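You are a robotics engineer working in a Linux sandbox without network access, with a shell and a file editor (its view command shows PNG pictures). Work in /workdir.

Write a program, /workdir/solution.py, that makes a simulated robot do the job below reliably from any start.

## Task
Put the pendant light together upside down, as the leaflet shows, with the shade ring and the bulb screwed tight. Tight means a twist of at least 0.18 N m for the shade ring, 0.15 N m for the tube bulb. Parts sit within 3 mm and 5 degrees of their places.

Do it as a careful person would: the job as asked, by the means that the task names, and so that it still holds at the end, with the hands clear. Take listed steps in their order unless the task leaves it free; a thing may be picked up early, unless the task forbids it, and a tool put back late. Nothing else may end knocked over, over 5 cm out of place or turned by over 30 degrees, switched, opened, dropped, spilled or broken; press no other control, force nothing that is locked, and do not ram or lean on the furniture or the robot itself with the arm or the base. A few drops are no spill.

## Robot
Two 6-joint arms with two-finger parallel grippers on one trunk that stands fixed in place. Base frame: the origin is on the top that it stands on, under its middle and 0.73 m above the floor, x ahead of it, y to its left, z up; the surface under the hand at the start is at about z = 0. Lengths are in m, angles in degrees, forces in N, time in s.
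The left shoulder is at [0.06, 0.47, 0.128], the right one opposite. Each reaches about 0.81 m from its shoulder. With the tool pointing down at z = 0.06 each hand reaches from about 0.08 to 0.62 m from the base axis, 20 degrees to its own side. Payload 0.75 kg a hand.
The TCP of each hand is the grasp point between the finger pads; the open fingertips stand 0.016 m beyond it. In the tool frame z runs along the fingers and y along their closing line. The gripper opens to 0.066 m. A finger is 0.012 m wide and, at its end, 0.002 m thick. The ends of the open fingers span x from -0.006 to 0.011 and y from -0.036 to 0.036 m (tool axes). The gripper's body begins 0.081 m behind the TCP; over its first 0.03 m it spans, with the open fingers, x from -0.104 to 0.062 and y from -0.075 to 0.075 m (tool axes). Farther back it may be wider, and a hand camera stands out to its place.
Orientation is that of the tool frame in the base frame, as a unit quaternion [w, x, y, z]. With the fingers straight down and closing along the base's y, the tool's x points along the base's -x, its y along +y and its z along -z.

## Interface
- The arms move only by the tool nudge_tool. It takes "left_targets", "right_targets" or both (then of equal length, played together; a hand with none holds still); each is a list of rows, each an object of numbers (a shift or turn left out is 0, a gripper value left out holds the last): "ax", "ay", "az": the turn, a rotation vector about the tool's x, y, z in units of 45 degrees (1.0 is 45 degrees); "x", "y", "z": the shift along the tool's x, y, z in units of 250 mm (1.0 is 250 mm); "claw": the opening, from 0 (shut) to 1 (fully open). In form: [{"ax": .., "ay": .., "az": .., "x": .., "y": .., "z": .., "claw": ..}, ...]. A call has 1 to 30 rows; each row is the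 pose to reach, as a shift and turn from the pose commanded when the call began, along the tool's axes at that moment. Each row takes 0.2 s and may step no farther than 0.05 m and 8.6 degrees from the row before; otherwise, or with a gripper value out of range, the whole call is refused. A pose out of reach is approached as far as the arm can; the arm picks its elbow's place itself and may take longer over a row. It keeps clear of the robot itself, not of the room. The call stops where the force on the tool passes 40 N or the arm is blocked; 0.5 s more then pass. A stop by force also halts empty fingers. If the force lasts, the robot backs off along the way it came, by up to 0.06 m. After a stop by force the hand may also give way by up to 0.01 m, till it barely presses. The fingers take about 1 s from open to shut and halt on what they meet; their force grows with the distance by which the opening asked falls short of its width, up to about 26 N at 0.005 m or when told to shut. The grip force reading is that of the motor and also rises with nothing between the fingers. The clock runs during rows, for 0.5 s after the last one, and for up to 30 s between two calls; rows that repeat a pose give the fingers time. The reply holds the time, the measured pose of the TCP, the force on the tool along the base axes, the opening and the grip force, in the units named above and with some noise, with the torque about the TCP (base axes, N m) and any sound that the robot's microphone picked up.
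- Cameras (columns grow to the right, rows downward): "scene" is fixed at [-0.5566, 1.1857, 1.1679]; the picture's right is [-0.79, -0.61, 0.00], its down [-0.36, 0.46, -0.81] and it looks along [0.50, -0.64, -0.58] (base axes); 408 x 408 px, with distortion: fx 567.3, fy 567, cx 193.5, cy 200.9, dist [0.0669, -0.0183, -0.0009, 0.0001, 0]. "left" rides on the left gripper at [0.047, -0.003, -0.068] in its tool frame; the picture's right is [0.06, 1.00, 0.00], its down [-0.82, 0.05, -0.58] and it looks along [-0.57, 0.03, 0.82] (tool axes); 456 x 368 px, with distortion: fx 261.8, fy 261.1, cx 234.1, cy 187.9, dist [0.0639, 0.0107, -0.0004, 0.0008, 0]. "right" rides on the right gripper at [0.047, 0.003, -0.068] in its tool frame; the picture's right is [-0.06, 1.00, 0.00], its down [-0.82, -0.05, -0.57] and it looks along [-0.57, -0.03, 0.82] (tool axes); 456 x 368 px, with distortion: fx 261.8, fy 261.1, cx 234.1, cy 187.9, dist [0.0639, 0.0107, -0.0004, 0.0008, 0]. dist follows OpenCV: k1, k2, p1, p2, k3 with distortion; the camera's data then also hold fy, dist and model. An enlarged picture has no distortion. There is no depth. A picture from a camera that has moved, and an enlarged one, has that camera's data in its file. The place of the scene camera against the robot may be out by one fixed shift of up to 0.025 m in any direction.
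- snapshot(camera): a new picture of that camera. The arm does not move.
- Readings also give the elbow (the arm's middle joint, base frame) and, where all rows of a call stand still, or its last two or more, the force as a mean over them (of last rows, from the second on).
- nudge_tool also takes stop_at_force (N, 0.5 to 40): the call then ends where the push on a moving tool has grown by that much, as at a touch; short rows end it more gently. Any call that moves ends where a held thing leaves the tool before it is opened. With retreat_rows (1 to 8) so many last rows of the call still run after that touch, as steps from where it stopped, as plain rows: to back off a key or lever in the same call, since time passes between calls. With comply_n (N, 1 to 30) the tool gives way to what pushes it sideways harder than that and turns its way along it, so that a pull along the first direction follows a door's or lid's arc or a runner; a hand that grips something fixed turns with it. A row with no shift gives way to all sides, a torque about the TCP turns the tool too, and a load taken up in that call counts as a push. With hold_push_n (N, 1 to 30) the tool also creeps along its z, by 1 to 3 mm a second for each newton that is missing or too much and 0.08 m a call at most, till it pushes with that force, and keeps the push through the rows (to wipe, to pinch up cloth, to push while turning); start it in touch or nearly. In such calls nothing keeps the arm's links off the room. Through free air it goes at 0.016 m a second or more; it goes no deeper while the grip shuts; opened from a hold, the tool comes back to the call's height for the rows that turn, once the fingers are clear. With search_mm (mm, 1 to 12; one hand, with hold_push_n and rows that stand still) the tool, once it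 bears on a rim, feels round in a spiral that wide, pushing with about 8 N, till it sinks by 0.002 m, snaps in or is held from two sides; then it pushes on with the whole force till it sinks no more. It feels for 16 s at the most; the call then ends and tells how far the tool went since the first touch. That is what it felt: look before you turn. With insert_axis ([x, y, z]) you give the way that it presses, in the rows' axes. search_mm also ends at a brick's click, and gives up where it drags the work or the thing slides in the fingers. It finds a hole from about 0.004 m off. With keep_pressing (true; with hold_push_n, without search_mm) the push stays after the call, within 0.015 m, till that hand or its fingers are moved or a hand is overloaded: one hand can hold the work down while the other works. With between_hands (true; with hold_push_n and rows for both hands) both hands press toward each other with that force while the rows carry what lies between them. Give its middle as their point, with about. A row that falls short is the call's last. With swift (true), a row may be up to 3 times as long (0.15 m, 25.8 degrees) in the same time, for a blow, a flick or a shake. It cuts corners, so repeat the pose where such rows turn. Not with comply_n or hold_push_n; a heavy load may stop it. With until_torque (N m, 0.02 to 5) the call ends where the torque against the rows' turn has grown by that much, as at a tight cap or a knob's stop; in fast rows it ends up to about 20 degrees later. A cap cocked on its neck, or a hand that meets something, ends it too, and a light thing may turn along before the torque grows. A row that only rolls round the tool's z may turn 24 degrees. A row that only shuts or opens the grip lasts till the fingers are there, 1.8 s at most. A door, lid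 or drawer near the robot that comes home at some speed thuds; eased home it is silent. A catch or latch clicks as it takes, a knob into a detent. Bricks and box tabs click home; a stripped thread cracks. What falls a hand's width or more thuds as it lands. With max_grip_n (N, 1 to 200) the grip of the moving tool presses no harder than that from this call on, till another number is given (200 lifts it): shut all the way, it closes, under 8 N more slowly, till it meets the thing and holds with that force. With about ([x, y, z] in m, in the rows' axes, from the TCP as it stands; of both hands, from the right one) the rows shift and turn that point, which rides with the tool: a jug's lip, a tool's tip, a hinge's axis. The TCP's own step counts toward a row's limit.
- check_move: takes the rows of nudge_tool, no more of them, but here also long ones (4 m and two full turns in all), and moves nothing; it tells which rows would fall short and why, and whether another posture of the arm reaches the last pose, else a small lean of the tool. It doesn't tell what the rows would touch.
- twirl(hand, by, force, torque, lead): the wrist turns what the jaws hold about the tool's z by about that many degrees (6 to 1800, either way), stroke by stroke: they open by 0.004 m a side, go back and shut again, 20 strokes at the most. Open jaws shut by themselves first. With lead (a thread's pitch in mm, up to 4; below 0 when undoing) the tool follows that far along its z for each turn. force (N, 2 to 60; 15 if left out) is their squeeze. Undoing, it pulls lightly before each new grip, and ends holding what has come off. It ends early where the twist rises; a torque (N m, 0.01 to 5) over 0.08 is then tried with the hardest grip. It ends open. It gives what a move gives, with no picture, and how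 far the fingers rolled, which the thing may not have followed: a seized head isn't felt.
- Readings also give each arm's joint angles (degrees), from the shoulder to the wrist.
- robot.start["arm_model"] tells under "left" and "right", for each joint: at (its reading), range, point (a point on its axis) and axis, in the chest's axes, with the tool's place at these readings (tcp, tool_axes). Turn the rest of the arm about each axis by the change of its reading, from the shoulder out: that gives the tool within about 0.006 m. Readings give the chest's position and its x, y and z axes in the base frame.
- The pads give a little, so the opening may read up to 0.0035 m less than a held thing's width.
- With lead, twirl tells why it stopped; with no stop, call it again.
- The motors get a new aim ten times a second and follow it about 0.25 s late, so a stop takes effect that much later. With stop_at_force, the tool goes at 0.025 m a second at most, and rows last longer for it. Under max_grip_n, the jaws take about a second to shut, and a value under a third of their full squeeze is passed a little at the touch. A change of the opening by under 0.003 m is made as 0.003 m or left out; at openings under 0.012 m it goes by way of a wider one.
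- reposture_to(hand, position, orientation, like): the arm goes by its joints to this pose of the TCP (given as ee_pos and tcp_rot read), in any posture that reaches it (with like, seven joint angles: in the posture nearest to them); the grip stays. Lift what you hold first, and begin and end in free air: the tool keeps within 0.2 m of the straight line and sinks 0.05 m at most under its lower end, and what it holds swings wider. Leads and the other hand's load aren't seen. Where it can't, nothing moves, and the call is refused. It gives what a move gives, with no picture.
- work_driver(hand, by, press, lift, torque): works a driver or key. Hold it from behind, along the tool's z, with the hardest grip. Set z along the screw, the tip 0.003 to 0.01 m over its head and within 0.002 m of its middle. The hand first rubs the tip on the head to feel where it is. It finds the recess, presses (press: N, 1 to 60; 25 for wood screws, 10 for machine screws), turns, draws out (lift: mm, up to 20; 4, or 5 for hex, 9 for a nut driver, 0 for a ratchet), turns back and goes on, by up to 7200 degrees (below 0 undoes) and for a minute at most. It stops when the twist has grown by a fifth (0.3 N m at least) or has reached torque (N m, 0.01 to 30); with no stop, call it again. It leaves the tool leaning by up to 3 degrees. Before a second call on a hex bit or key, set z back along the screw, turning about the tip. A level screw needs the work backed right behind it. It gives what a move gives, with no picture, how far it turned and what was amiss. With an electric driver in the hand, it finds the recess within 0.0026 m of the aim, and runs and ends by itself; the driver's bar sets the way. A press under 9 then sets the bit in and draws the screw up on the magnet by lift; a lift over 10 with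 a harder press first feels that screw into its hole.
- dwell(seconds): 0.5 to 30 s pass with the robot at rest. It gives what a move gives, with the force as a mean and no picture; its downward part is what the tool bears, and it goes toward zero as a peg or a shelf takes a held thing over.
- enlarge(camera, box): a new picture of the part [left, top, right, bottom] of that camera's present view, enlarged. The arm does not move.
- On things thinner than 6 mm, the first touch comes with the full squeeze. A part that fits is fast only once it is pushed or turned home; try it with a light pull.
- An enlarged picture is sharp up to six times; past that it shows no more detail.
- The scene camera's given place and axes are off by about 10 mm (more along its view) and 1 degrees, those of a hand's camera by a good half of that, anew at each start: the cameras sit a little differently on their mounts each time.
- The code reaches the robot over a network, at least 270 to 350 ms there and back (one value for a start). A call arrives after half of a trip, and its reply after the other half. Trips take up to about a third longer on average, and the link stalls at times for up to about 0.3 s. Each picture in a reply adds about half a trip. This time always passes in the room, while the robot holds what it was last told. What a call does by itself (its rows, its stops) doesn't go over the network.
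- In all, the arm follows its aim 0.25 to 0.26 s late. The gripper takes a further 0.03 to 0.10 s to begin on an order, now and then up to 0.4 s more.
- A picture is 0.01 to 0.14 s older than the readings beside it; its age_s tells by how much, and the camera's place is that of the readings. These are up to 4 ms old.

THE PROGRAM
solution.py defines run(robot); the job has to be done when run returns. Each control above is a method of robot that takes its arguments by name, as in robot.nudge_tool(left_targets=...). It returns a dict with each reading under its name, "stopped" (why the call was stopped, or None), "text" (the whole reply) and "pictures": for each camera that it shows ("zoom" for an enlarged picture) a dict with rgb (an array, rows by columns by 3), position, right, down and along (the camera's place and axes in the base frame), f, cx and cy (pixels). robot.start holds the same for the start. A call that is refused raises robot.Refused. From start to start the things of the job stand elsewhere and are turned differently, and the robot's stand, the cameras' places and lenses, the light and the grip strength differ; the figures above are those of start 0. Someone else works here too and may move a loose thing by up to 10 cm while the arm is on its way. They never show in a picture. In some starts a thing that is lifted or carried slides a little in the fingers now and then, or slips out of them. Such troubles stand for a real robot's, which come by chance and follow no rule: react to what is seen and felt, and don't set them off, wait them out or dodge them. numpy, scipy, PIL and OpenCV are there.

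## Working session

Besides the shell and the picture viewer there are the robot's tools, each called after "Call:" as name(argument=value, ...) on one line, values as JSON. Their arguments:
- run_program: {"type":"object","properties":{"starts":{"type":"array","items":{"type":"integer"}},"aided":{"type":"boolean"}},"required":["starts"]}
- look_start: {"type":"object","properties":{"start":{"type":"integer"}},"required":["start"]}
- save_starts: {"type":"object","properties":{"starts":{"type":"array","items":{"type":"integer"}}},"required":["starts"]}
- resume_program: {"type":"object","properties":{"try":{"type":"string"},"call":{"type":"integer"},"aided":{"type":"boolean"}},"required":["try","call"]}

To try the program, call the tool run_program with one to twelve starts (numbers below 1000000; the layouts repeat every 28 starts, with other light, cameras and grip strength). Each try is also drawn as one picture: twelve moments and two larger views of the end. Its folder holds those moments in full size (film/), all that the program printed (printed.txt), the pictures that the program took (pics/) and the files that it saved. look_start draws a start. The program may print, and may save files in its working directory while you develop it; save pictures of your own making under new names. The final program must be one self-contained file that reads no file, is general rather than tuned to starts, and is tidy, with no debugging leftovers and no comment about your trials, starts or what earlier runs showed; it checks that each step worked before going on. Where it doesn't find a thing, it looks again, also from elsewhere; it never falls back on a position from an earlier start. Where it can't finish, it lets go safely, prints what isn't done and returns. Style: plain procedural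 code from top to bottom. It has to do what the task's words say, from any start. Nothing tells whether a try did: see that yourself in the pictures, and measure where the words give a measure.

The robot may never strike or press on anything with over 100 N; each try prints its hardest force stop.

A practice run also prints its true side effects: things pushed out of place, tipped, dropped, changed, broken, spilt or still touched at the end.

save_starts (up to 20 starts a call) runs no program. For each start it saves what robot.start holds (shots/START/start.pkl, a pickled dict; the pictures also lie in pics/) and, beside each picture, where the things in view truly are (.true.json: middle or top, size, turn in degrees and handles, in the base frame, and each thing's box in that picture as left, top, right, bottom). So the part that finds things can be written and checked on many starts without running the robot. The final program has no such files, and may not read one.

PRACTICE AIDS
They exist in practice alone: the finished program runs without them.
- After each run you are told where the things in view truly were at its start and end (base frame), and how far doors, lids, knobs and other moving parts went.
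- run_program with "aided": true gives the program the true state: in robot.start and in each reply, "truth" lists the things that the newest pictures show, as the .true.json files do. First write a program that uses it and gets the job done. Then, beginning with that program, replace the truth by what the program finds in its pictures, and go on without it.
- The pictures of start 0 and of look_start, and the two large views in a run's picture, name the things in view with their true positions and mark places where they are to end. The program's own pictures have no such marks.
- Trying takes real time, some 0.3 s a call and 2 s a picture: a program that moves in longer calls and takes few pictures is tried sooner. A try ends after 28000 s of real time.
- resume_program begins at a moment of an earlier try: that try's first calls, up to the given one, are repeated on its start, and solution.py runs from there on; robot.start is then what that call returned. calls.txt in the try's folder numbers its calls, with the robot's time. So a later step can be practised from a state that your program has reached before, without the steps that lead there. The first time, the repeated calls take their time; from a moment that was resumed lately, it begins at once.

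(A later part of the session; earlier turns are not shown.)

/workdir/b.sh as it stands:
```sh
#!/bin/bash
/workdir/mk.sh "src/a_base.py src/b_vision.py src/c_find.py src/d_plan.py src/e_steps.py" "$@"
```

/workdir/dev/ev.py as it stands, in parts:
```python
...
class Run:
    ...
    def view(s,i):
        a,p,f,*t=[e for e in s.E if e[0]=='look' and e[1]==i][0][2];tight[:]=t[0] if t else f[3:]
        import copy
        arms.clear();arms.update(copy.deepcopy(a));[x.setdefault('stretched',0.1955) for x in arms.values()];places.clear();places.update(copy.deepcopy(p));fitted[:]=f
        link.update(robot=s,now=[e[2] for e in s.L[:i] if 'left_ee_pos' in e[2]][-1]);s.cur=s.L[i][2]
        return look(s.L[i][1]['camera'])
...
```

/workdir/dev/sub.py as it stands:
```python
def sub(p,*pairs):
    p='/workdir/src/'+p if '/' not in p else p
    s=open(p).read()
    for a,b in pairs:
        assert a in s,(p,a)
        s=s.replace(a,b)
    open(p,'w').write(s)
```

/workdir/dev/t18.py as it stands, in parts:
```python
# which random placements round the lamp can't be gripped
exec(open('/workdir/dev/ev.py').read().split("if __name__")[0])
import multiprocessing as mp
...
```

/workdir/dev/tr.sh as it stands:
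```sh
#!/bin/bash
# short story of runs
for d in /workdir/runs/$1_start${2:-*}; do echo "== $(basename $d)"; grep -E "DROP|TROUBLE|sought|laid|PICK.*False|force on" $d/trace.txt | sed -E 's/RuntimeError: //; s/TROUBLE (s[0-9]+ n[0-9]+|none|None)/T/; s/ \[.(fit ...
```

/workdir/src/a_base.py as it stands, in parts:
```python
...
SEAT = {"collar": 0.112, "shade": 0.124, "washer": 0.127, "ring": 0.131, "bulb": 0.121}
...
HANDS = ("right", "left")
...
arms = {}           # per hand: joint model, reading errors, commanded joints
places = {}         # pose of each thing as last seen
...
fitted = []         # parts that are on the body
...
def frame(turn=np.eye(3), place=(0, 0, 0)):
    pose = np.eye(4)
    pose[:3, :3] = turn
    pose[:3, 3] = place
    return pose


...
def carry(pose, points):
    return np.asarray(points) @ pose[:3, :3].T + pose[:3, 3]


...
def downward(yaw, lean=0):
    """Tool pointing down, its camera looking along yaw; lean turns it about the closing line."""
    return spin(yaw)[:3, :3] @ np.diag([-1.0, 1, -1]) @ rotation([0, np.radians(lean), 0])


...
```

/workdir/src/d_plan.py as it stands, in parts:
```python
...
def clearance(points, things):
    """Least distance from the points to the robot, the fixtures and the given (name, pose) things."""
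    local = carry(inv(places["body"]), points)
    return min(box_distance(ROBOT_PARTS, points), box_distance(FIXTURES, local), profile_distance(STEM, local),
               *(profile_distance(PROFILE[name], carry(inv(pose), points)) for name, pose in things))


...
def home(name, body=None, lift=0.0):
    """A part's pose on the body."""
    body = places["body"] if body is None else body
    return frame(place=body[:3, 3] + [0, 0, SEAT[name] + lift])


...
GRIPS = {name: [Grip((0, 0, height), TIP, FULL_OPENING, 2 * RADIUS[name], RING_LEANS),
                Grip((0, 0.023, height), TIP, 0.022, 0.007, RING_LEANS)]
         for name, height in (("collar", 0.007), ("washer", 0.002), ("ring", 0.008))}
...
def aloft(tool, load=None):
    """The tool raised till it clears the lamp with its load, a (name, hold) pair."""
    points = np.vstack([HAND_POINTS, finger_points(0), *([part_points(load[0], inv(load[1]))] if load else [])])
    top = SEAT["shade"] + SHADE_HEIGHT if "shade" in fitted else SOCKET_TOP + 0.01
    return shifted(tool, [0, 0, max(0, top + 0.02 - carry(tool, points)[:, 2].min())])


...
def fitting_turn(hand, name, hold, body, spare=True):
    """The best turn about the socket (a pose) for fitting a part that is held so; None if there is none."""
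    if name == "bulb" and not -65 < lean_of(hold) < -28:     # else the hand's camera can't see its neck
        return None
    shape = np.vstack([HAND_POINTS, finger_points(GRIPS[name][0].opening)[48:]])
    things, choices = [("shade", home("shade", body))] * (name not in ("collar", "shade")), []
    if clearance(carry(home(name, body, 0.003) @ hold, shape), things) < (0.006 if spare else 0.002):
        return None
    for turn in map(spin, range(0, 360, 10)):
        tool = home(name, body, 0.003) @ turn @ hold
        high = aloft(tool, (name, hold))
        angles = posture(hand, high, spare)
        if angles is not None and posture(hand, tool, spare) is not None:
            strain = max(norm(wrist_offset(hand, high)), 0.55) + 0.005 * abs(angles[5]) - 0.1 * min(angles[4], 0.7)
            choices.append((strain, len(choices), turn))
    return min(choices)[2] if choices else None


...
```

```bash
cd /workdir; cat dev/harness.py; sed -n 1,200p runs/032_start46/trace.txt | awk '$1>200 && $1<470' | cut -c1-200
```

```text
# ======== dev harness (not part of the final program)
import pickle as _pk, os as _os, traceback as _tb, copy as _cp
np.set_printoptions(precision=1, suppress=True, linewidth=200)
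_LOG = []; _EV = []
_NAMES = {'collar': 'brass collar', 'shade': 'enamel shade', 'washer': 'fibre washer', 'ring': 'shade ring', 'bulb': 'tube bulb', 'body': 'pendant body'}
_TR = open('trace.txt', 'w')
def _t(*a): print('%3d %4.0f' % (len(_LOG) - 1, link['now'].get('t', 0)), *a, file=_TR, flush=True)
class _Rec:
    def __init__(s, robot, old=None, upto=0):
        s.robot = robot; s.old = old; s.upto = upto
        s.start = old[0][2] if old else robot.start
        s.Refused = getattr(robot, 'Refused', ValueError)
        _LOG.clear(); _LOG.append(('start', {}, dict(s.start)))
    def __getattr__(s, name):
        def f(**k):
            i = len(_LOG)
            if i <= s.upto:
                if i >= len(s.old): raise SystemExit('end of log')
                if s.old[i][0] != name: raise SystemExit('replay differs at %d: %s vs %s' % (i, s.old[i][0], name))
                r = s.old[i][2]
            else: r = getattr(s.robot, name)(**k)
            _LOG.append((name, k, dict(r)))
            if r.get('stopped'): _t('STOP', r['stopped'])
            if 'sound' in r.get('text', '') or 'heard' in r.get('text', ''): _t('SOUND', [l for l in r['text'].split('\n') if 'sound' in l or 'heard' in l])
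            return r
        return f
def truth(name):
    for e in _LOG[::-1]:
        for t in e[2].get('truth', []):
            if t['name'] == _NAMES.get(name, name): return t
def _tr(name):
    t, b = truth(name), truth('body')
    return '' if not (t and b) else 'true %s t%d' % (np.round((np.array(t['centre']) - [*b['centre'][:2], 0]) * 1000).astype(int), t['tilt'])
def _rel(name, pose, body=None):
    return '%s t%.0f' % ((middle(name, pose) - (places['body'] if body is None else body)[:3, 3]) * 1000, tilt(pose))
def _wrap(name, after=None, before=None):
    fn = globals()[name]
    def g(*a, **k):
        if before: before(*a, **k)
        r = fn(*a, **k)
        if after: after(r, *a, **k)
        return r
    globals()[name] = g
_B = {}
def _look(v, hand):
    _EV.append(('look', len(_LOG) - 1, _cp.deepcopy(({h: dict(a, grip=a['grip'] and tuple(a['grip'])) for h, a in arms.items()}, places, fitted, tight))))
def _measure(r, view, name, guess, d, span, blockers=(), least=0):
    _EV.append(('measure', len(_LOG) - 1, name, guess, d, span, list(blockers), r))
    if _B.get('mi') != (len(_LOG), name): _B.update(mi=(len(_LOG), name), m='none', ms=0)
    if r and r['share'] > _B['ms']: _B.update(ms=r['share'], m='s%d n%d' % (r['share'] * 100, r['count']))
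def _hold(r, hand, view, body, anew=False):
    n, h = arms[hand]['holds']
    _t('  hold', n, _B['m'], inv(h)[:3, 3] * 1000, 'lean %.1f side %.1f' % (np.degrees(np.arctan2(h[2, 0], -h[2, 2])), np.degrees(h[2, 1])), '|', _rel(n, held_pose(hand), _B.get(hand)), _tr(n))
def _sock(r, hand, tool): _B[hand] = r; _t('socket', hand, _B['m'], (r[:3, 3] - places['body'][:3, 3]) * 1000)
def _claw(r, hand, opening):
    if 'body' in places: _t('  claw', hand, opening, 'w', reading(hand, 'grip_width'), 'tcp', (tool_pose(hand)[:3, 3] - _B.get(hand, places['body'])[:3, 3]) * 1000, _tr(_B.get('n', 'body')))
_wrap('look', _look); _wrap('measure', _measure); _wrap('measure_hold', _hold); _wrap('sight_socket', _sock); _wrap('set_claw', _claw)
_wrap('survey', lambda r: [_t('found', n, _rel(n, p), _tr(n)) for n, p in places.items()])
_wrap('seek', lambda r, n: _t('sought', n, _rel(n, places[n]), _tr(n)))
_wrap('look_again', lambda r, h, n: _t('  again', n, _B['m'], _rel(n, places[n]), _tr(n)))
_wrap('pick_up', None, lambda h, n, for_fitting: (_B.update(n=n), _t('PICK', h, n, for_fitting)))
_wrap('lay_down', lambda r, h: _t('laid', _rel(_B['n'], places[_B['n']]), _tr(_B['n'])))
_wrap('lower', lambda r, h, b, g: _t('  lowered', _rel(_B['n'], held_pose(h), b), _tr(_B['n']), 'F', reading(h, 'ft_force')))
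_wrap('look_down', lambda r, h, b: (_B.update({h: r}), _t('  down', r is not b, _rel(_B['n'], held_pose(h), r), _tr(_B['n']))))
_wrap('check_seat', lambda r, h, n: _t('SEAT', n, _B['m'], 'z%+.1f' % ((r - SEAT[n]) * 1000), _tr(n)))
_wrap('pull_tight', lambda r, h, i: _t('  tight', r, 'idle %.2f twist %.2f q6 %.0f' % (i, twist(h), wrist_roll(h)), _tr(_B['n'])))
def _mv(r, hand, target, *a, **k):
    e = (tool_pose(hand)[:3, 3] - target[:3, 3]) * 1000; _B.setdefault('mv', []).append(e)
    if norm(e) > 6: _t('  MOVE', hand, e, target[:3, 3] * 1000)
_wrap('move', _mv)
_wrap('make_safe', None, lambda: 'Error' in _tb.format_exc() and _t('TROUBLE', _B.get('m'), _tb.format_exc().strip().split('\n')[-1], [l.split(', in ')[-1] for l in _tb.format_exc().split('\n') if ', in ' in l and not l.endswith(' g')][2:]))
_run = run
def run(robot):
    old = _pk.load(open('/workdir/runs/%s/log.pkl' % _RESUME[0], 'rb')) if _RESUME else None
    try: _run(_Rec(robot, old, _RESUME[1] if _RESUME else 0))
    finally: _t('move rms', np.sqrt(np.mean(np.square(_B['mv']), 0))); _pk.dump(_LOG, open('log.pkl', 'wb')); _pk.dump(_EV, open('ev.pkl', 'wb'))
202  348   hold ring s100 n96 [ 0.6 -0.  19.5] lean 14.1 side 0.1 | [ -80.6 -131.8   80.4] t1 true [ -82 -132   81] t1
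206  360 SOUND ['heard: thud']
206  361   claw right 0.066 w 0.0655 tcp [-53.8 -96.5 200.5] true [ -69 -114   19] t180
207  364 DROP ring [-54.4 -92.4   0. ] true [ -69 -114   19] t180
207  364 TROUBLE s100 n96 RuntimeError: the ring has slipped out of the fingers ['fit_part', 'transfer', 'put_on', 'lose_hold']
208  365   claw right 0.07150000000000001 w 0.0655 tcp [-53.5 -96.4 200.7] true [ -69 -114   19] t180
211  374 sought ring [ -68.9 -116.5   30.7] t0 true [ -69 -114   19] t180
214  380 socket right s93 n41 [-1.4 -0.8  3.7]
217  386 socket right s93 n43 [-1.2 -0.5  4.1]
217  386 PICK right ring True
221  399   again ring s86 n107 [ -69.8 -115.    26.2] t0 true [ -69 -114   19] t180
223  401   again ring s71 n77 [ -70.1 -114.6   24.8] t0 true [ -69 -114   19] t180
226  407   claw right 0 w 0.0524 tcp [ -71.8 -121.9   28.1] true [ -69 -113   19] t180
229  411   hold ring s100 n86 [ 1.1 -0.1 18.5] lean 29.3 side 0.3 | [ -75.8 -135.1   81.2] t1 true [ -76 -136   81] t179
234  424   hold ring s100 n86 [ 1.1 -0.1 18.5] lean 29.3 side 0.3 | [  0.4   0.  171.3] t0 true [  0   0 170] t180
234  424   down True [  0.4   0.  169.9] t0 true [  0   0 170] t180
237  428   lowered [ -0.8  -0.3 159.2] t0 true [ -1  -1 158] t180 F [2.2, 5.3, 0.1]
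238  428   hold ring s100 n86 [ 1.1 -0.1 18.5] lean 29.3 side 0.3 | [ -0.8  -0.3 159.2] t0 true [ -1  -1 158] t180
238  428   down True [ -0.5   0.1 160.1] t0 true [ -1  -1 158] t180
242  433   lowered [ -0.9   0.1 149.1] t1 true [ -1  -1 147] t180 F [2.3, 5.8, 1.6]
243  433   hold ring s93 n45 [ 1.1 -0.1 18.5] lean 29.3 side 0.3 | [ -0.9   0.1 149.1] t1 true [ -2  -1 147] t180
244  434   claw right 0.066 w 0.0659 tcp [-10.8  -1.5 157.6] true [  0   0 138] t180
248  442 SEAT ring s95 n68 z+1.1 true [  0   0 138] t180
255  453   claw right 0 w 0.0511 tcp [  0.4   1.7 154.2] true [  0   1 138] t180
260  476   claw right 0.063 w 0.063 tcp [  1.6   1.8 154. ] true [  1   0 138] t180
263  483   claw right 0 w 0.0524 tcp [  0.6  -0.2 152. ] true [  1  -1 138] t180
268  506   claw right 0.063 w 0.0631 tcp [  0.9  -0.9 152. ] true [  1   0 138] t180
271  513   claw right 0 w 0.051 tcp [  0.9   0.3 152.1] true [  1   0 138] t180
276  534   claw right 0.063 w 0.063 tcp [  1.7   0.5 151.9] true [  1   0 138] t180
279  541   claw right 0 w 0.0522 tcp [ -0.3   0.4 153.3] true [  0   1 138] t180
284  562   claw right 0.063 w 0.0631 tcp [  0.1  -0.3 152.8] true [  1   0 138] t180
291  574   claw right 0 w 0.051 tcp [  1.    1.6 152.7] true [  1   1 138] t180
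296  596   claw right 0.063 w 0.0629 tcp [  1.2   1.6 152.7] true [  1   1 138] t180
299  603   claw right 0 w 0.0521 tcp [ -0.1   0.7 153.1] true [  0   1 138] t180
304  624   claw right 0.063 w 0.0631 tcp [  1.6   0.6 152. ] true [  0   1 138] t180
307  631   claw right 0 w 0.0512 tcp [  0.5   1.3 153.4] true [  1   1 138] t180
312  653   claw right 0.063 w 0.0631 tcp [  0.9   2.  152.6] true [  1   1 138] t180
316  661   claw right 0 w 0.0521 tcp [ -0.4  -0.6 152.4] true [  1   0 138] t180
321  682   claw right 0.063 w 0.0631 tcp [  1.4  -1.1 152.2] true [  1   0 138] t180
322  683   claw right 0.066 w 0.0659 tcp [  0.6  -2.  152.3] true [  1   0 138] t180
327  690 SEAT ring s97 n67 z+0.9 true [  1   0 138] t180
327  690 PICK right ring True
329  694   again ring s93 n58 [ -0.6  -1.3 142.6] t0 true [  1   0 138] t180
331  696   again ring s91 n55 [ -0.6  -0.7 143.6] t0 true [  1   0 138] t180
335  703   claw right 0 w 0.0524 tcp [  1.5   0.3 150.2] true [  1  -1 138] t180
338  707   hold ring s97 n92 [ 6.  -0.  17.5] lean -13.9 side 0.1 | [ -5.5 -10.7 201.7] t2 true [ -6 -10 201] t180
341  710   hold ring s96 n85 [ 6.  -0.  17.5] lean -13.9 side 0.1 | [  1.1   0.  166.8] t0 true [  1   0 166] t179
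341  710   down True [  1.8   0.  167.9] t0 true [  1   0 166] t179
346  716   lowered [  0.1  -0.5 160.2] t1 true [  0   0 158] t178 F [-2.3, -3.3, -0.2]
347  716   hold ring s95 n86 [ 6.  -0.  17.5] lean -13.9 side 0.1 | [  0.1  -0.5 160.2] t1 true [  0   0 158] t178
347  716   down True [  0.8  -0.1 160.3] t1 true [  0   0 158] t178
360  730   lowered [  0.6   1.1 149.5] t1 true [ -1   1 148] t178 F [2.2, 1.9, 3.8]
361  730   hold ring s94 n82 [ 6.  -0.  17.5] lean -13.9 side 0.1 | [  0.6   1.1 149.5] t1 true [ -1   1 147] t178
362  732   claw right 0.066 w 0.0659 tcp [  1.6   2.5 160.6] true [  0   0 138] t180
363  734 TROUBLE s94 n82 RuntimeError: the ring is not both tight and home ['screw']
364  735   claw right 0.0719 w 0.0659 tcp [ -2.3  -3.8 194.4] true [  0   0 138] t180
367  742 SEAT ring s97 n68 z-0.3 true [  0   0 138] t180
373  753   claw right 0 w 0.051 tcp [  1.2  -0.5 154.9] true [  0  -1 138] t180
378  775   claw right 0.063 w 0.0629 tcp [  1.9  -1.1 154.8] true [  0   0 138] t180
380  781   claw right 0 w 0.0524 tcp [  2.  -0. 154.] true [  0  -1 138] t180
385  805   claw right 0.063 w 0.0633 tcp [  2.6   0.2 154.4] true [  1   0 138] t180
388  811   claw right 0 w 0.051 tcp [  2.2   0.2 153. ] true [  1   0 138] t180
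393  835   claw right 0.063 w 0.0629 tcp [  3.    1.1 152.7] true [  0   0 138] t180
398  844   claw right 0 w 0.0522 tcp [  1.4   0.6 153.7] true [  0   0 138] t180
403  865   claw right 0.063 w 0.0631 tcp [  1.6   2.  150.5] true [  0   1 138] t180
408  875   claw right 0 w 0.051 tcp [  1.7   1.1 156.2] true [  0   0 138] t180
413  896   claw right 0.063 w 0.0629 tcp [  3.1   1.3 156. ] true [  1   0 138] t180
417  904   claw right 0 w 0.0524 tcp [  0.8  -0.8 154.3] true [  0  -1 138] t180
422  926   claw right 0.063 w 0.0633 tcp [  1.7  -1.  154.1] true [  0   0 138] t180
425  934   claw right 0 w 0.051 tcp [  2.1   0.9 153.5] true [  0  -1 138] t180
430  955   claw right 0.063 w 0.0629 tcp [  1.7   0.8 153.6] true [  0   0 138] t180
433  962   claw right 0 w 0.0522 tcp [  1.7   1.6 156.8] true [  0   0 139] t180
438  985   claw right 0.063 w 0.0631 tcp [  1.8   0.7 155.9] true [  1   1 138] t180
439  987   claw right 0.066 w 0.0659 tcp [  1.9   0.8 156. ] true [  1   1 138] t180
444  994 SEAT ring s98 n71 z+2.2 true [  1   1 138] t180
444  994 PICK left ring True
447 1004   again ring s100 n60 [  0.1   2.  140.1] t14 true [  1   1 138] t180
449 1006   again ring s88 n54 [  1.4   2.1 138.4] t27 true [  1   1 138] t180
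451 1009   again ring s91 n55 [  3.    3.7 140.3] t0 true [  1   1 138] t180
454 1012   again ring s100 n62 [  0.3   1.9 140.8] t22 true [  1   1 138] t180
456 1015   again ring s91 n57 [  2.9   3.3 140.4] t0 true [  1   1 138] t180
459 1024   again ring s100 n61 [  1.2   2.1 141.1] t11 true [  1   1 138] t180
461 1027   again ring s100 n62 [  2.1   2.6 140.5] t17 true [  1   1 138] t180
461 1027 TROUBLE s100 n62 RuntimeError: the ring doesn't lie still ['screw', 'transfer', 'pick_up', 'approach']
462 1029   claw left 0.0719 w 0.0659 tcp [ 15.9  23.9 210.2] true [  1   1 138] t180
463 1034 PICK right ring True
465 1039   again ring s100 n48 [ -0.4   0.4 144.6] t7 true [  1   1 138] t180
467 1041   again ring s100 n48 [ -0.8   0.8 145.2] t12 true [  1   1 138] t180
```

```bash
cd /workdir; cat dev/lg.py; cat runs/032_start46/printed.txt | tail -30 | cut -c1-300
```

```text
# lg.py run first last name : call log with the truth of one thing
import pickle,sys,numpy as np
np.set_printoptions(precision=1,suppress=True,linewidth=220)
L=pickle.load(open('/workdir/runs/%s/log.pkl'%sys.argv[1],'rb'))
for i in range(int(sys.argv[2]),int(sys.argv[3])+1):
    n,k,r=L[i]
    if n!='nudge_tool':continue
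    h='left' if 'left_targets' in k else 'right';rows=k[h+'_targets'];last=rows[-1]
    t=[t for t in r.get('truth',[]) if sys.argv[4] in t['name']]
    print(i,h[0],len(rows),np.array([last[c] for c in 'xyz'])*250,np.array(r[h+'_ee_pos'])*1000,'F',r[h+'_ft_force'],'w%.1f g%.0f'%(r[h+'_grip_width']*1000,r[h+'_gripper_force']),*([(np.array(t[0]['centre'])*1000).astype(int),'t%d'%t[0]['tilt']] if t else []),'STOP'*bool(r['stopped']))
Trouble: the washer has slipped out of the fingers.
Trouble: the ring has slipped out of the fingers.
Trouble: the ring is not both tight and home.
Trouble: the ring doesn't lie still.
Trouble: the ring is not both tight and home.
Trouble: the ring is not both tight and home.
Trouble: the ring is not both tight and home.
Trouble: the ring is no longer there.
Trouble: the ring doesn't lie still.
Trouble: the ring doesn't lie still.
Trouble: the ring is not both tight and home.
Trouble: the ring is not both tight and home.
Trouble: the ring is not both tight and home.
Trouble: the ring is not both tight and home.
Trouble: the ring is not both tight and home.
Trouble: the ring is not both tight and home.
Trouble: the ring is not both tight and home.
Trouble: the ring doesn't sit well.
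Trouble: the ring doesn't lie still.
Trouble: the ring is not both tight and home.
Not done: the ring is not fitted, the bulb is not fitted.
```

```bash
cd /workdir; for s in 45 47 48 49 51 52 53; do echo == $s; grep -E "tight|SEAT ring|SEAT bulb|DROP" runs/032_start$s/trace.txt | cut -c1-140 | head -9; done; dev/tr.sh 032 48 20; cat dev/ev.py
```

```text
== 45
153  271 DROP washer [ 42.4 -90.    0. ] true [ 39 -86  20] t166
241  438 DROP ring [-31.2 -34.3   0. ] true [-30 -33 143] t12
277  487 SEAT ring s96 n89 z+10.3 true [  0   0 148] t0
325  639   tight True idle 0.11 twist 0.68 q6 102 true [  0   0 138] t0
332  648 SEAT ring s93 n68 z-0.0 true [  0   0 138] t0
360  697 DROP bulb [-10.3 -30.8   0. ] true [ 44   6 155] t88
== 47
152  260 DROP washer [ 35.9 -72.8   0. ] true [ 17 -41 136] t15
213  357 DROP ring [  4.6 -44.4   0. ] true [  7 -44 143] t11
264  427 SEAT ring s86 n60 z+8.1 true [  0   0 148] t0
314  580   tight True idle 0.10 twist 0.55 q6 97 true [  0   0 138] t0
321  590 SEAT ring s97 n69 z-0.2 true [  0   0 138] t0
344  633 DROP bulb [-1.5 -3.8  0. ] true [  0   0 187] t0
350  646 SEAT bulb s80 n130 z+11.7 true [  0   0 187] t0
387  760   tight True idle 0.08 twist 0.57 q6 -18 true [  0   0 176] t0
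393  767 SEAT bulb s80 n117 z+0.8 true [  0   0 176] t0
== 48
157  287 DROP washer [ 38.8 -80.6   0. ] true [  50 -115   20] t168
318  592 DROP ring [-27.7 -39.2   0. ] true [-26 -37 144] t12
356  650 SEAT ring s96 n90 z+11.2 true [  0   0 148] t0
400  798   tight True idle 0.10 twist 0.55 q6 116 true [  0   0 138] t0
407  807 SEAT ring s95 n69 z+0.7 true [  0   0 138] t0
== 49
163  279 DROP washer [  7.3 -15.5   0. ] true [  7 -16 139] t23
224  380 DROP ring [-47.9 -63.    0. ] true [-29 -40 142] t20
279  467 SEAT ring s100 n91 z+11.2 true [  0   0 148] t0
329  620   tight True idle 0.08 twist 0.46 q6 146 true [  0   0 138] t0
336  630 SEAT ring s92 n64 z+0.8 true [  0   0 138] t0
361  677 DROP bulb [-18.4 -73.6   0. ] true [-15 -68 178] t56
== 51
157  305 DROP washer [ 34.8 -71.2   0. ] true [ 19 -41 136] t15
232  454 DROP ring [  2.8 -91.6   0. ] true [  3 -89 174] t0
489 1044 SEAT ring s92 n66 z+9.0 true [  0   0 148] t0
548 1208   tight True idle 0.10 twist 0.55 q6 112 true [  0   0 138] t0
555 1217 SEAT ring s97 n69 z-0.9 true [  0   0 138] t0
== 52
188  305 DROP washer [ 17.9 -38.5   0. ] true [  8 -22 139] t22
247  396 DROP ring [  -8.1 -100.1    0. ] true [ -12 -122   19] t180
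291  463 SEAT ring s100 n75 z+0.3 true [  0  -1 138] t180
376  718 SEAT ring s100 n73 z+1.2 true [  1   1 138] t180
403  758 TROUBLE s94 n63 RuntimeError: the ring is not both tight and home ['screw']
408  768 SEAT ring s93 n69 z-1.2 true [  0   0 138] t180
484 1019 SEAT ring s98 n74 z+1.8 true [  0   1 138] t180
512 1056 TROUBLE s97 n73 RuntimeError: the ring is not both tight and home ['screw']
517 1067 SEAT ring s100 n73 z-1.0 true [ -1   0 138] t180
== 53
152  276 DROP washer [ 2.7 -5.9  0. ] true [  2  -3 139] t21
216  393 DROP ring [-52.9 -59.7   0. ] true [-30 -38 142] t19
252  451 SEAT ring s96 n74 z+10.1 true [  0   0 148] t0
308  609   tight True idle 0.10 twist 0.46 q6 110 true [  0   0 138] t0
315  618 SEAT ring s91 n66 z-1.5 true [  0   0 138] t0
340  669 DROP bulb [  6.  -23.7   0. ] true [ 15 -69 177] t55
== 032_start48
80 PICK right bulb False
99 laid [ 47.5 -394. 21.9] t90 true [ 50 -393 21] t90
157 DROP washer [ 38.8 -80.6 0. ] true [ 50 -115 20] t168
157 T the washer has slipped out of the fingers
161 sought washer [ 49.9 -114.2 22.7] t11 true [ 50 -115 20] t168
161 PICK right washer False
182 laid [ -78.6 -245.1 20.2] t0 true [ -76 -242 14] t180
198 T the washer has slipped out of the fingers
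202 sought washer [ -81.6 -245.3 19.6] t0 true [ -81 -245 14] t180
239 T the washer doesn't sit well
252 T the washer has slipped out of the fingers
256 sought washer [ 0.8 -18.4 143.2] t21 true [ 3 -21 139] t158
318 DROP ring [-27.7 -39.2 0. ] true [-26 -37 144] t12
318 T the ring has slipped out of the fingers
322 sought ring [-27.5 -35. 145.4] t11 true [-26 -37 144] t12
407 PICK right bulb False
427 laid [ 46.8 -394.5 21.8] t90 true [ 49 -394 21] t90
427 T the bulb can't be gripped for fitting
429 PICK right bulb False
450 laid [ 48.1 -393.3 24. ] t90 true [ 52 -393 21] t90
import sys,glob,pickle,time
for f in('a_base','b_vision','c_find','d_plan','e_steps'):exec(open('/workdir/src/%s.py'%f).read())
np.set_printoptions(precision=1,suppress=True,linewidth=220)
NM={'collar':'brass collar','shade':'enamel shade','washer':'fibre washer','ring':'shade ring','bulb':'tube bulb','body':'pendant body'}
class Run:
    def __init__(s,run):
        s.L=pickle.load(open('/workdir/runs/%s/log.pkl'%run,'rb'));s.E=pickle.load(open('/workdir/runs/%s/ev.pkl'%run,'rb'));s.Refused=KeyError;s.name=run
        s.looks=[e[1] for e in s.E if e[0]=='look']
    def snapshot(s,camera):return s.cur
    def view(s,i):
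        a,p,f,*t=[e for e in s.E if e[0]=='look' and e[1]==i][0][2];tight[:]=t[0] if t else f[3:]
        import copy
        arms.clear();arms.update(copy.deepcopy(a));[x.setdefault('stretched',0.1955) for x in arms.values()];places.clear();places.update(copy.deepcopy(p));fitted[:]=f
        link.update(robot=s,now=[e[2] for e in s.L[:i] if 'left_ee_pos' in e[2]][-1]);s.cur=s.L[i][2]
        return look(s.L[i][1]['camera'])
    def measures(s,i):return [e[2:] for e in s.E if e[0]=='measure' and e[1]==i]
    def truth(s,i,name):
        for e in s.L[i::-1]:
            for t in e[2].get('truth',[]):
                if t['name']==NM[name]:return t
def overlay(view,items,scale=2,im=None):
    if im is None:im=cv2.resize(view['rgb'][...,::-1],None,fx=scale,fy=scale,interpolation=cv2.INTER_CUBIC)
    C=inv(camera_pose(view))
    for name,pose,bl,col in items:
        for p,n,c in visible_edges(view,name,C@pose,[(o,C@q) for o,q in bl]):
            for x,y in project(view,carry(C@pose,p)):
                if abs(x)<2000 and abs(y)<2000:cv2.circle(im,(int(((x+.5)*scale-.5)*16),int(((y+.5)*scale-.5)*16)),14,col,-1,cv2.LINE_AA,4)
    return im
def sheet(ims,cols):
    while len(ims)%cols:ims.append(0*ims[0])
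    cv2.imwrite('/workdir/pics/m.png',np.vstack([np.hstack(ims[r:r+cols]) for r in range(0,len(ims),cols)]))
if __name__=='__main__' and sys.argv[0].endswith('ev.py'):
    ims=[];sc=float(sys.argv[2])
    for a in sys.argv[3:]:
        if 'start' in a:R=Run(a);continue
        i=max(k for k in R.looks if k<=int(a));v=R.view(i)
        M=R.measures(i);im=overlay(v,[(m[0],m[1] if m[5] is None else m[5]['world'],m[4],(0,0,255) if m[5] is None else (0,255,0)) for m in M[:4]],sc)
        cv2.putText(im,'%s %d'%(R.name[4:],i),(3,14),0,.5,(0,255,255),1);ims.append(im)
    sheet(ims,int(sys.argv[1]))
```

```bash
cd /workdir; cat > dev/t19.py <<'EOF'
exec(open('/workdir/dev/ev.py').read().split("if __name__")[0])
for run in sys.argv[1:]:
    R=Run(run); v=R.view([i for i in R.looks if i>60][0])
    b0=places['body'].copy(); print(run,b0[:3,3]*1000, [np.degrees(arms[h]['error'][:6]) for h in HANDS])
    for name in ('collar','shade','washer','ring','bulb'):
        fitted[:]=list(SEAT)[:list(SEAT).index(name)]
        g=GRIPS[name][0]
        for x in (.215,.265,.315):
          out=[]
          for y in (-.06,-.01,.04):
            b=b0.copy();b[:2,3]=x,y;places['body']=b
            s=''
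            for hand in HANDS:
                s+=' '+hand[0]+':'
                for lean in g.leans[:3] if name=='bulb' else sorted(g.leans):
                    hold=frame(downward(0,lean),g.on_part-downward(0,lean)@g.on_tool)
                    s+='#' if fitting_turn(hand,name,hold,b,True) is not None else '+' if fitting_turn(hand,name,hold,b,False) is not None else '.'
            out.append(s)
          print(name,x,' | '.join(out))
EOF
python3 dev/t19.py 032_start48
```

```text
032_start48 [212.8  39.1   0. ] [array([-0.3, -0.3,  0.2,  0.3,  1.4,  1.2]), array([ 0.8, -0.2,  0.1, -1.7,  0.5,  2.2])]
collar 0.215  r:.###### l:.##.### |  r:.###### l:.###### |  r:.##+### l:.######
collar 0.265  r:####### l:###.### |  r:####### l:####### |  r:###.### l:#######
collar 0.315  r:####### l:##+.+## |  r:####### l:###.### |  r:###.### l:#######
shade 0.215  r:# l:# |  r:# l:# |  r:# l:#
shade 0.265  r:# l:# |  r:# l:# |  r:# l:#
shade 0.315  r:# l:# |  r:# l:# |  r:# l:#
washer 0.215  r:.+####. l:.+#.##. |  r:.+####. l:.+####. |  r:.+#+##. l:.+####.
washer 0.265  r:.+####. l:.+#.##. |  r:.+####. l:.+####. |  r:.+#.##. l:.+####.
washer 0.315  r:.+####. l:.+..+#. |  r:.+#+##. l:.+#.##. |  r:.+#.##. l:.+####.
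ring 0.215  r:.#####+ l:.##.##+ |  r:.#####+ l:.#####+ |  r:.##+##+ l:.#####+
ring 0.265  r:.#####+ l:.##.##+ |  r:.#####+ l:.#####+ |  r:.##.##+ l:.#####+
ring 0.315  r:.#####+ l:.#..+#+ |  r:.##+##+ l:.##.##+ |  r:.##.##+ l:.#####+
bulb 0.215  r:... l:... |  r:... l:... |  r:... l:...
bulb 0.265  r:### l:### |  r:### l:### |  r:### l:###
bulb 0.315  r:### l:### |  r:### l:### |  r:### l:###
```

```bash
cd /workdir; cat dev/sub.py; cat > /tmp/e.py <<'EOF'
exec(open('dev/sub.py').read())
sub('d_plan.py',
('''    if clearance(carry(home(name, body, 0.003) @ hold, shape), things) < (0.006 if spare else 0.002):
        return None
    for turn in map(spin, range(0, 360, 10)):
        tool = home(name, body, 0.003) @ turn @ hold
        high = aloft(tool, (name, hold))
''','''    for turn in map(spin, range(0, 360, 10)):
        tool = home(name, body, 0.003) @ turn @ hold
        if clearance(carry(tool, shape), things) < (0.006 if spare else 0.002):
            continue
        high = aloft(tool, (name, hold))
'''))
EOF
python3 /tmp/e.py; time python3 dev/t19.py 032_start48
```

```text
def sub(p,*pairs):
    p='/workdir/src/'+p if '/' not in p else p
    s=open(p).read()
    for a,b in pairs:
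        assert a in s,(p,a)
        s=s.replace(a,b)
    open(p,'w').write(s)
032_start48 [212.8  39.1   0. ] [array([-0.3, -0.3,  0.2,  0.3,  1.4,  1.2]), array([ 0.8, -0.2,  0.1, -1.7,  0.5,  2.2])]
collar 0.215  r:####### l:###.### |  r:####### l:####### |  r:###+### l:#######
collar 0.265  r:####### l:###.### |  r:####### l:####### |  r:###.### l:#######
collar 0.315  r:####### l:##+.+## |  r:####### l:###.### |  r:###.### l:#######
shade 0.215  r:# l:# |  r:# l:# |  r:# l:#
shade 0.265  r:# l:# |  r:# l:# |  r:# l:#
shade 0.315  r:# l:# |  r:# l:# |  r:# l:#
washer 0.215  r:.+####. l:.+#.##. |  r:.+####. l:.+####. |  r:.+#+##. l:.+####.
washer 0.265  r:.+####. l:.+#.##. |  r:.+####. l:.+####. |  r:.+#.##. l:.+####.
washer 0.315  r:.+####. l:.+..+#. |  r:.+#+##. l:.+#.##. |  r:.+#.##. l:.+####.
ring 0.215  r:.#####+ l:.##.##+ |  r:.#####+ l:.#####+ |  r:.##+##+ l:.#####+
ring 0.265  r:.#####+ l:.##.##+ |  r:.#####+ l:.#####+ |  r:.##.##+ l:.#####+
ring 0.315  r:.#####+ l:.#..+#+ |  r:.##+##+ l:.##.##+ |  r:.##.##+ l:.#####+
bulb 0.215  r:### l:### |  r:### l:### |  r:### l:###
bulb 0.265  r:### l:### |  r:### l:### |  r:### l:###
bulb 0.315  r:### l:### |  r:### l:### |  r:### l:###
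real	0m38.701s
user	0m38.824s
sys	0m0.072s
```

```bash
cd /workdir; ./b.sh; tail -3 solution.py
```

```text
    old = _pk.load(open('/workdir/runs/%s/log.pkl' % _RESUME[0], 'rb')) if _RESUME else None
    try: _run(_Rec(robot, old, _RESUME[1] if _RESUME else 0))
    finally: _t('move rms', np.sqrt(np.mean(np.square(_B['mv']), 0))); _pk.dump(_LOG, open('log.pkl', 'wb')); _pk.dump(_EV, open('ev.pkl', 'wb'))
```

Call:
run_program(starts=[55,56,57,58,59,60,61,62,63,64,48,51], aided=true)

```text
start 55: the program ran to its end; ended at 700 s after 355 calls; force stops 0; side effects: none; picture: runs/033_start55/film.png
truly, at the start (base frame, m): brass collar middle [0.181, -0.009, 0.018], turned -39.0 degrees; enamel shade middle [0.254, 0.25, 0.034], turned 77.0 degrees; fibre washer middle [0.375, -0.1, 0.022], turned -90.0 degrees; shade ring middle [0.277, -0.296, 0.013], turned -94.0 degrees; tube bulb middle [0.235, -0.086, 0.034], turned 158.0 degrees; pendant body middle [0.315, 0.04, 0.077], turned -90.0 degrees; light kit board middle [0.315, 0.04, 0.017], turned -90.0 degrees
truly, at the end (base frame, m): enamel shade middle [0.314, 0.042, 0.145], turned 63.0 degrees; fibre washer middle [0.314, 0.041, 0.129], turned -176.0 degrees; shade ring middle [0.315, 0.04, 0.138], turned 171.0 degrees; tube bulb middle [0.315, 0.04, 0.176], turned 49.0 degrees; leaflet middle [0.568, 0.42, 0.133], turned -90.0 degrees
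Trouble: the bulb is no longer there.
The pendant light is together.

start 56: the program ran to its end; ended at 684 s after 362 calls; force stops 0; side effects: none; picture: runs/033_start56/film.png
truly, at the start (base frame, m): brass collar middle [0.272, -0.264, 0.018], turned 95.0 degrees; enamel shade middle [0.287, 0.24, 0.034], turned 14.0 degrees; fibre washer middle [0.325, -0.15, 0.022], turned -90.0 degrees; shade ring middle [0.414, -0.275, 0.019], turned 67.0 degrees; tube bulb middle [0.408, -0.18, 0.034], turned 105.0 degrees; pendant body middle [0.265, -0.01, 0.077], turned -90.0 degrees; light kit board middle [0.265, -0.01, 0.017], turned -90.0 degrees; leaflet middle [0.518, 0.37, 0.133], turned -90.0 degrees
truly, at the end (base frame, m): enamel shade middle [0.264, -0.009, 0.145], turned -27.0 degrees; fibre washer middle [0.265, -0.011, 0.129], turned -117.0 degrees; shade ring middle [0.265, -0.01, 0.138], turned -141.0 degrees; tube bulb middle [0.265, -0.01, 0.176], turned -126.0 degrees; leaflet middle [0.518, 0.37, 0.133], turned -90.0 degrees
The pendant light is together.

start 57: the program ran to its end; ended at 837 s after 398 calls; force stops 0; side effects: none; picture: runs/033_start57/film.png
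truly, at the start (base frame, m): brass collar middle [0.332, 0.105, 0.018], turned -171.0 degrees; enamel shade middle [0.3, 0.28, 0.034], turned 66.0 degrees; fibre washer middle [0.375, -0.15, 0.022], turned -90.0 degrees; shade ring middle [0.281, -0.312, 0.019], turned -34.0 degrees; tube bulb middle [0.444, -0.3, 0.033], turned -31.0 degrees; pendant body middle [0.315, -0.01, 0.077], turned -90.0 degrees; light kit board middle [0.315, -0.01, 0.017], turned -90.0 degrees; leaflet middle [0.568, 0.37, 0.133], turned -90.0 degrees
truly, at the end (base frame, m): brass collar middle [0.316, -0.01, 0.118], turned -118.0 degrees; enamel shade middle [0.316, -0.01, 0.145], turned 64.0 degrees; shade ring middle [0.315, -0.01, 0.138], turned -113.0 degrees; tube bulb middle [0.315, -0.01, 0.176], turned 163.0 degrees; leaflet middle [0.568, 0.37, 0.133], turned -90.0 degrees
Trouble: the washer has slipped out of the fingers.
Trouble: the washer has slipped out of the fingers.
The pendant light is together.

start 58: the program ran to its end; ended at 708 s after 366 calls; force stops 0; side effects: none; picture: runs/033_start58/film.png
truly, at the start (base frame, m): brass collar middle [0.189, -0.159, 0.018], turned -102.0 degrees; enamel shade middle [0.292, 0.27, 0.034], turned -109.0 degrees; fibre washer middle [0.375, -0.15, 0.022], turned -90.0 degrees; shade ring middle [0.297, -0.285, 0.019], turned -103.0 degrees; tube bulb middle [0.178, -0.066, 0.034], turned 136.0 degrees; pendant body middle [0.315, -0.01, 0.077], turned -90.0 degrees; light kit board middle [0.315, -0.01, 0.017], turned -90.0 degrees
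truly, at the end (base frame, m): enamel shade middle [0.316, -0.009, 0.145], turned -102.0 degrees; fibre washer middle [0.315, -0.009, 0.129], turned -137.0 degrees; shade ring middle [0.315, -0.01, 0.138], turned -168.0 degrees; tube bulb middle [0.315, -0.01, 0.176], turned 97.0 degrees; leaflet middle [0.568, 0.37, 0.133], turned -90.0 degrees
The pendant light is together.

start 59: the program ran to its end; ended at 774 s after 387 calls; force stops 0; side effects: none; picture: runs/033_start59/film.png
truly, at the start (base frame, m): brass collar middle [0.15, -0.01, 0.018], turned -70.0 degrees; enamel shade middle [0.26, 0.34, 0.034], turned -26.0 degrees; fibre washer middle [0.325, -0.1, 0.022], turned -90.0 degrees; shade ring middle [0.122, -0.145, 0.019], turned 126.0 degrees; tube bulb middle [0.215, -0.228, 0.034], turned 118.0 degrees; pendant body middle [0.265, 0.04, 0.077], turned -90.0 degrees; light kit board middle [0.265, 0.04, 0.017], turned -90.0 degrees; leaflet middle [0.518, 0.42, 0.133], turned -90.0 degrees
truly, at the end (base frame, m): enamel shade middle [0.265, 0.041, 0.145], turned -63.0 degrees; fibre washer middle [0.265, 0.04, 0.129], turned -136.0 degrees; shade ring middle [0.265, 0.04, 0.138], turned 45.0 degrees; tube bulb middle [0.265, 0.04, 0.176], turned 148.0 degrees; leaflet middle [0.518, 0.42, 0.133], turned -90.0 degrees
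Trouble: the collar has slipped out of the fingers.
Trouble: the collar is no longer there.
The pendant light is together.

start 60: the program ran to its end; ended at 723 s after 358 calls; force stops 0; side effects: none; picture: runs/033_start60/film.png
truly, at the start (base frame, m): brass collar middle [0.248, 0.157, 0.018], turned -1.0 degrees; enamel shade middle [0.341, 0.329, 0.034], turned -170.0 degrees; fibre washer middle [0.375, -0.1, 0.022], turned -90.0 degrees; shade ring middle [0.184, 0.057, 0.019], turned -83.0 degrees; tube bulb middle [0.172, -0.17, 0.033], turned 44.0 degrees; pendant body middle [0.315, 0.04, 0.077], turned -90.0 degrees; light kit board middle [0.315, 0.04, 0.017], turned -90.0 degrees; leaflet middle [0.568, 0.42, 0.133], turned -90.0 degrees
truly, at the end (base frame, m): enamel shade middle [0.315, 0.04, 0.145], turned 171.0 degrees; fibre washer middle [0.316, 0.039, 0.129], turned -176.0 degrees; shade ring middle [0.315, 0.039, 0.138], turned -149.0 degrees; tube bulb middle [0.315, 0.039, 0.176], turned -91.0 degrees; leaflet middle [0.568, 0.42, 0.133], turned -90.0 degrees
The pendant light is together.

start 61: the program ran to its end; ended at 1116 s after 556 calls; force stops 0; side effects: none; picture: runs/033_start61/film.png
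truly, at the start (base frame, m): brass collar middle [0.45, -0.263, 0.016], turned 158.0 degrees; enamel shade middle [0.267, 0.27, 0.034], turned -22.0 degrees; fibre washer middle [0.375, -0.1, 0.022], turned -90.0 degrees; shade ring middle [0.319, -0.182, 0.019], turned -33.0 degrees; tube bulb middle [0.207, 0.015, 0.034], turned 116.0 degrees; pendant body middle [0.315, 0.04, 0.077], turned -90.0 degrees; light kit board middle [0.315, 0.04, 0.017], turned -90.0 degrees
truly, at the end (base frame, m): enamel shade middle [0.314, 0.042, 0.145], turned -30.0 degrees; fibre washer middle [0.315, 0.04, 0.129], turned 155.0 degrees; shade ring middle [0.315, 0.041, 0.138], turned 161.0 degrees; tube bulb middle [0.315, 0.041, 0.176], turned -122.0 degrees; leaflet middle [0.568, 0.42, 0.133], turned -90.0 degrees
Trouble: the collar has slipped out of the fingers.
Trouble: the collar is not seen in the fingers.
Clearing the right hand: the collar has slipped out of the fingers.
Trouble: the collar sits badly in the fingers.
Trouble: the bulb doesn't lie still.
Trouble: the bulb has slipped out of the fingers.
Trouble: the ring has slipped out of the fingers.
The pendant light is together.

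start 62: the program ran to its end; ended at 812 s after 412 calls; force stops 1, the hardest at 40 N; side effects: none; picture: runs/033_start62/film.png
truly, at the start (base frame, m): brass collar middle [0.148, -0.152, 0.018], turned 160.0 degrees; enamel shade middle [0.226, 0.234, 0.034], turned 58.0 degrees; fibre washer middle [0.325, -0.15, 0.022], turned -90.0 degrees; shade ring middle [0.151, -0.051, 0.019], turned -85.0 degrees; tube bulb middle [0.293, -0.344, 0.021], turned -99.0 degrees; pendant body middle [0.265, -0.01, 0.077], turned -90.0 degrees; light kit board middle [0.265, -0.01, 0.017], turned -90.0 degrees; leaflet middle [0.518, 0.37, 0.133], turned -90.0 degrees
truly, at the end (base frame, m): enamel shade middle [0.264, -0.011, 0.145], turned 51.0 degrees; fibre washer middle [0.264, -0.011, 0.129], turned -31.0 degrees; shade ring middle [0.265, -0.01, 0.138], turned -67.0 degrees; tube bulb middle [0.265, -0.01, 0.176], turned -37.0 degrees; leaflet middle [0.518, 0.37, 0.133], turned -90.0 degrees
Trouble: the washer has slipped out of the fingers.
Trouble: stopped in row 1 (right hand): the force on the tool passed its limit at 40 N (the readings are from after the stop); the commanded pose is now the measured one.
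The pendant light is together.

start 63: the program ran to its end; ended at 718 s after 362 calls; force stops 0; side effects: none; picture: runs/033_start63/film.png
truly, at the start (base frame, m): brass collar middle [0.31, -0.314, 0.018], turned -173.0 degrees; enamel shade middle [0.198, 0.236, 0.034], turned 115.0 degrees; fibre washer middle [0.325, -0.15, 0.022], turned -90.0 degrees; shade ring middle [0.214, -0.143, 0.019], turned -39.0 degrees; tube bulb middle [0.274, -0.225, 0.034], turned -109.0 degrees; leaflet middle [0.518, 0.37, 0.133], turned -90.0 degrees
truly, at the end (base frame, m): brass collar middle [0.264, -0.012, 0.118], turned 41.0 degrees; enamel shade middle [0.265, -0.012, 0.145], turned 103.0 degrees; fibre washer middle [0.264, -0.012, 0.129], turned 94.0 degrees; shade ring middle [0.264, -0.011, 0.138], turned -158.0 degrees; tube bulb middle [0.264, -0.011, 0.176], turned 145.0 degrees; leaflet middle [0.518, 0.37, 0.133], turned -90.0 degrees
Trouble: the bulb is no longer there.
The pendant light is together.

start 64: the program ran to its end; ended at 738 s after 370 calls; force stops 0; side effects: none; picture: runs/033_start64/film.png
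truly, at the start (base frame, m): brass collar middle [0.214, 0.092, 0.018], turned -91.0 degrees; enamel shade middle [0.328, 0.274, 0.034], turned 74.0 degrees; fibre washer middle [0.375, -0.15, 0.022], turned -90.0 degrees; shade ring middle [0.176, -0.116, 0.019], turned -56.0 degrees; tube bulb middle [0.171, -0.225, 0.034], turned -108.0 degrees; pendant body middle [0.315, -0.01, 0.077], turned -90.0 degrees; light kit board middle [0.315, -0.01, 0.017], turned -90.0 degrees; leaflet middle [0.568, 0.37, 0.133], turned -90.0 degrees
truly, at the end (base frame, m): enamel shade middle [0.314, -0.01, 0.145], turned 56.0 degrees; shade ring middle [0.314, -0.011, 0.138], turned -141.0 degrees; tube bulb middle [0.314, -0.011, 0.176], turned 137.0 degrees; leaflet middle [0.568, 0.37, 0.133], turned -90.0 degrees
The pendant light is together.

start 48: the program ran to its end; ended at 713 s after 346 calls; force stops 0; side effects: none; picture: runs/033_start48/film.png
truly, at the start (base frame, m): brass collar middle [0.349, -0.114, 0.018], turned 5.0 degrees; enamel shade middle [0.21, 0.275, 0.034], turned 177.0 degrees; fibre washer middle [0.275, -0.1, 0.022], turned -90.0 degrees; shade ring middle [0.126, -0.079, 0.019], turned 177.0 degrees; tube bulb middle [0.2, -0.314, 0.022], turned -78.0 degrees; pendant body middle [0.215, 0.04, 0.077], turned -90.0 degrees; light kit board middle [0.215, 0.04, 0.017], turned -90.0 degrees; leaflet middle [0.468, 0.42, 0.133], turned -90.0 degrees
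truly, at the end (base frame, m): enamel shade middle [0.214, 0.04, 0.145], turned 127.0 degrees; fibre washer middle [0.215, 0.04, 0.129], turned -130.0 degrees; shade ring middle [0.215, 0.04, 0.138], turned 87.0 degrees; tube bulb middle [0.215, 0.04, 0.176], turned 125.0 degrees; leaflet middle [0.468, 0.42, 0.133], turned -90.0 degrees
The pendant light is together.

start 51: the program ran to its end; ended at 742 s after 364 calls; force stops 0; side effects: none; picture: runs/033_start51/film.png
truly, at the start (base frame, m): brass collar middle [0.342, -0.214, 0.018], turned -92.0 degrees; enamel shade middle [0.238, 0.222, 0.034], turned -179.0 degrees; fibre washer middle [0.275, -0.1, 0.022], turned -90.0 degrees; shade ring middle [0.223, -0.276, 0.017], turned -115.0 degrees; tube bulb middle [0.206, -0.143, 0.034], turned 170.0 degrees; pendant body middle [0.215, 0.04, 0.077], turned -90.0 degrees; light kit board middle [0.215, 0.04, 0.017], turned -90.0 degrees; leaflet middle [0.468, 0.42, 0.133], turned -90.0 degrees
truly, at the end (base frame, m): enamel shade middle [0.216, 0.041, 0.145], turned 174.0 degrees; fibre washer middle [0.215, 0.04, 0.129], turned -143.0 degrees; shade ring middle [0.215, 0.04, 0.138], turned -74.0 degrees; tube bulb middle [0.215, 0.04, 0.176], turned -157.0 degrees; leaflet middle [0.468, 0.42, 0.133], turned -90.0 degrees
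Trouble: the shade is no longer there.
The pendant light is together.
```

```bash
cd /workdir; dev/tr.sh 033 61 30; dev/tr.sh 033 62 30; grep -n -B14 -A6 "force on" runs/033_start62/trace.txt | cut -c1-170 | head -50
```

```text
== 033_start61
54 sought collar [ 132. -305.1 16.7] t23 true [ 135 -303 16] t24
73 T the collar has slipped out of the fingers
77 sought collar [ 134.1 -312.4 15.9] t27 true [ 138 -309 15] t21
95 T the collar is not seen in the fingers
100 sought collar [ 141.5 -313.8 12.6] t0 true [ 145 -311 14] t18
118 T the collar sits badly in the fingers
128 laid [ 97.2 -365.2 6.8] t0 true [ 102 -368 6] t0
187 PICK right bulb False
212 T the bulb doesn't lie still
215 PICK right bulb False
245 T the bulb has slipped out of the fingers
250 sought bulb [-124.3 -31.5 36.8] t86 true [-126 -30 34] t90
250 PICK right bulb False
270 laid [ -53.5 -391.8 21. ] t90 true [ -50 -395 22] t90
370 T the ring has slipped out of the fingers
374 sought ring [ 5.9 -160.6 25.4] t0 true [ 8 -157 19] t0
== 033_start62
136 T the washer has slipped out of the fingers
140 sought washer [ 26.7 -35.8 140.3] t16 true [ 27 -35 136] t16
208 STOP stopped in row 1 (right hand): the force on the tool passed its limit at 40 N (the readings are from 
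208 T stopped in row 1 (right hand): the force on the tool passed its limit at 40 N (the readings are from aft
218 laid [ -50.3 -167.7 22.6] t0 true [ -52 -167 19] t0
64-170  292   claw left 0.066 w 0.066 tcp [  0.5   7.7 142.4] true [ -1   0 129] t0
65-174  300 SEAT washer s100 n98 z-0.5 true [ -1   0 129] t0
66-178  314 socket right s82 n38 [-0.6 -0.6  4. ]
67-181  319 socket right s100 n48 [-0.6 -0.4  5.1]
68-181  319 PICK right ring True
69-185  332   again ring s77 n85 [-112.5  -41.    24.2] t0 true [-114  -41   19] t0
70-187  335   again ring s76 n73 [-112.4  -40.7   23.5] t0 true [-114  -41   19] t0
71-192  343   claw right 0 w 0.0514 tcp [-118.1  -47.2   25.2] true [-113  -42   19] t0
72-195  346   hold ring s91 n79 [ 1.9 -0.1 17.6] lean 28.4 side -0.4 | [-126.9  -56.2   79.7] t2 true [-129  -58   81] t0
73-199  353   hold ring s100 n86 [ 1.9 -0.1 17.6] lean 28.4 side -0.4 | [ -0.3  -0.2 170.6] t0 true [ -1  -2 171] t1
74-199  353   down True [ -0.6  -1.6 170.9] t0 true [ -1  -2 171] t1
75-203  358   lowered [ -0.6  -0.5 156.8] t1 true [ -1  -1 157] t1 F [-0.4, -1.6, -0.2]
76-204  358   hold ring s100 n78 [ 1.9 -0.1 17.6] lean 28.4 side -0.4 | [ -0.6  -0.5 156.8] t1 true [ -1   1 157] t1
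77-204  358   down True [ -0.4   0.6 157.6] t1 true [ -1   1 157] t1
78:208  361 STOP stopped in row 1 (right hand): the force on the tool passed its limit at 40 N (the readings are from after the stop); the commanded pose is now the measu
79:208  363 TROUBLE s75 n36 RuntimeError: stopped in row 1 (right hand): the force on the tool passed its limit at 40 N (the readings are from after the stop); the comman
80-216  376   claw right 0.066 w 0.066 tcp [ -58.6 -172.7   26. ] true [ -52 -167   19] t0
81-218  380 laid [ -50.3 -167.7   22.6] t0 true [ -52 -167   19] t0
82-219  381   claw right 0.07200000000000001 w 0.066 tcp [ -76.5 -185.3  200.2] true [ -52 -167   19] t0
83-223  392 socket right s90 n40 [-0.9 -0.9  3.3]
84-226  398 socket right s100 n48 [-0.8 -0.4  4. ]
85-226  398 PICK right ring True
```

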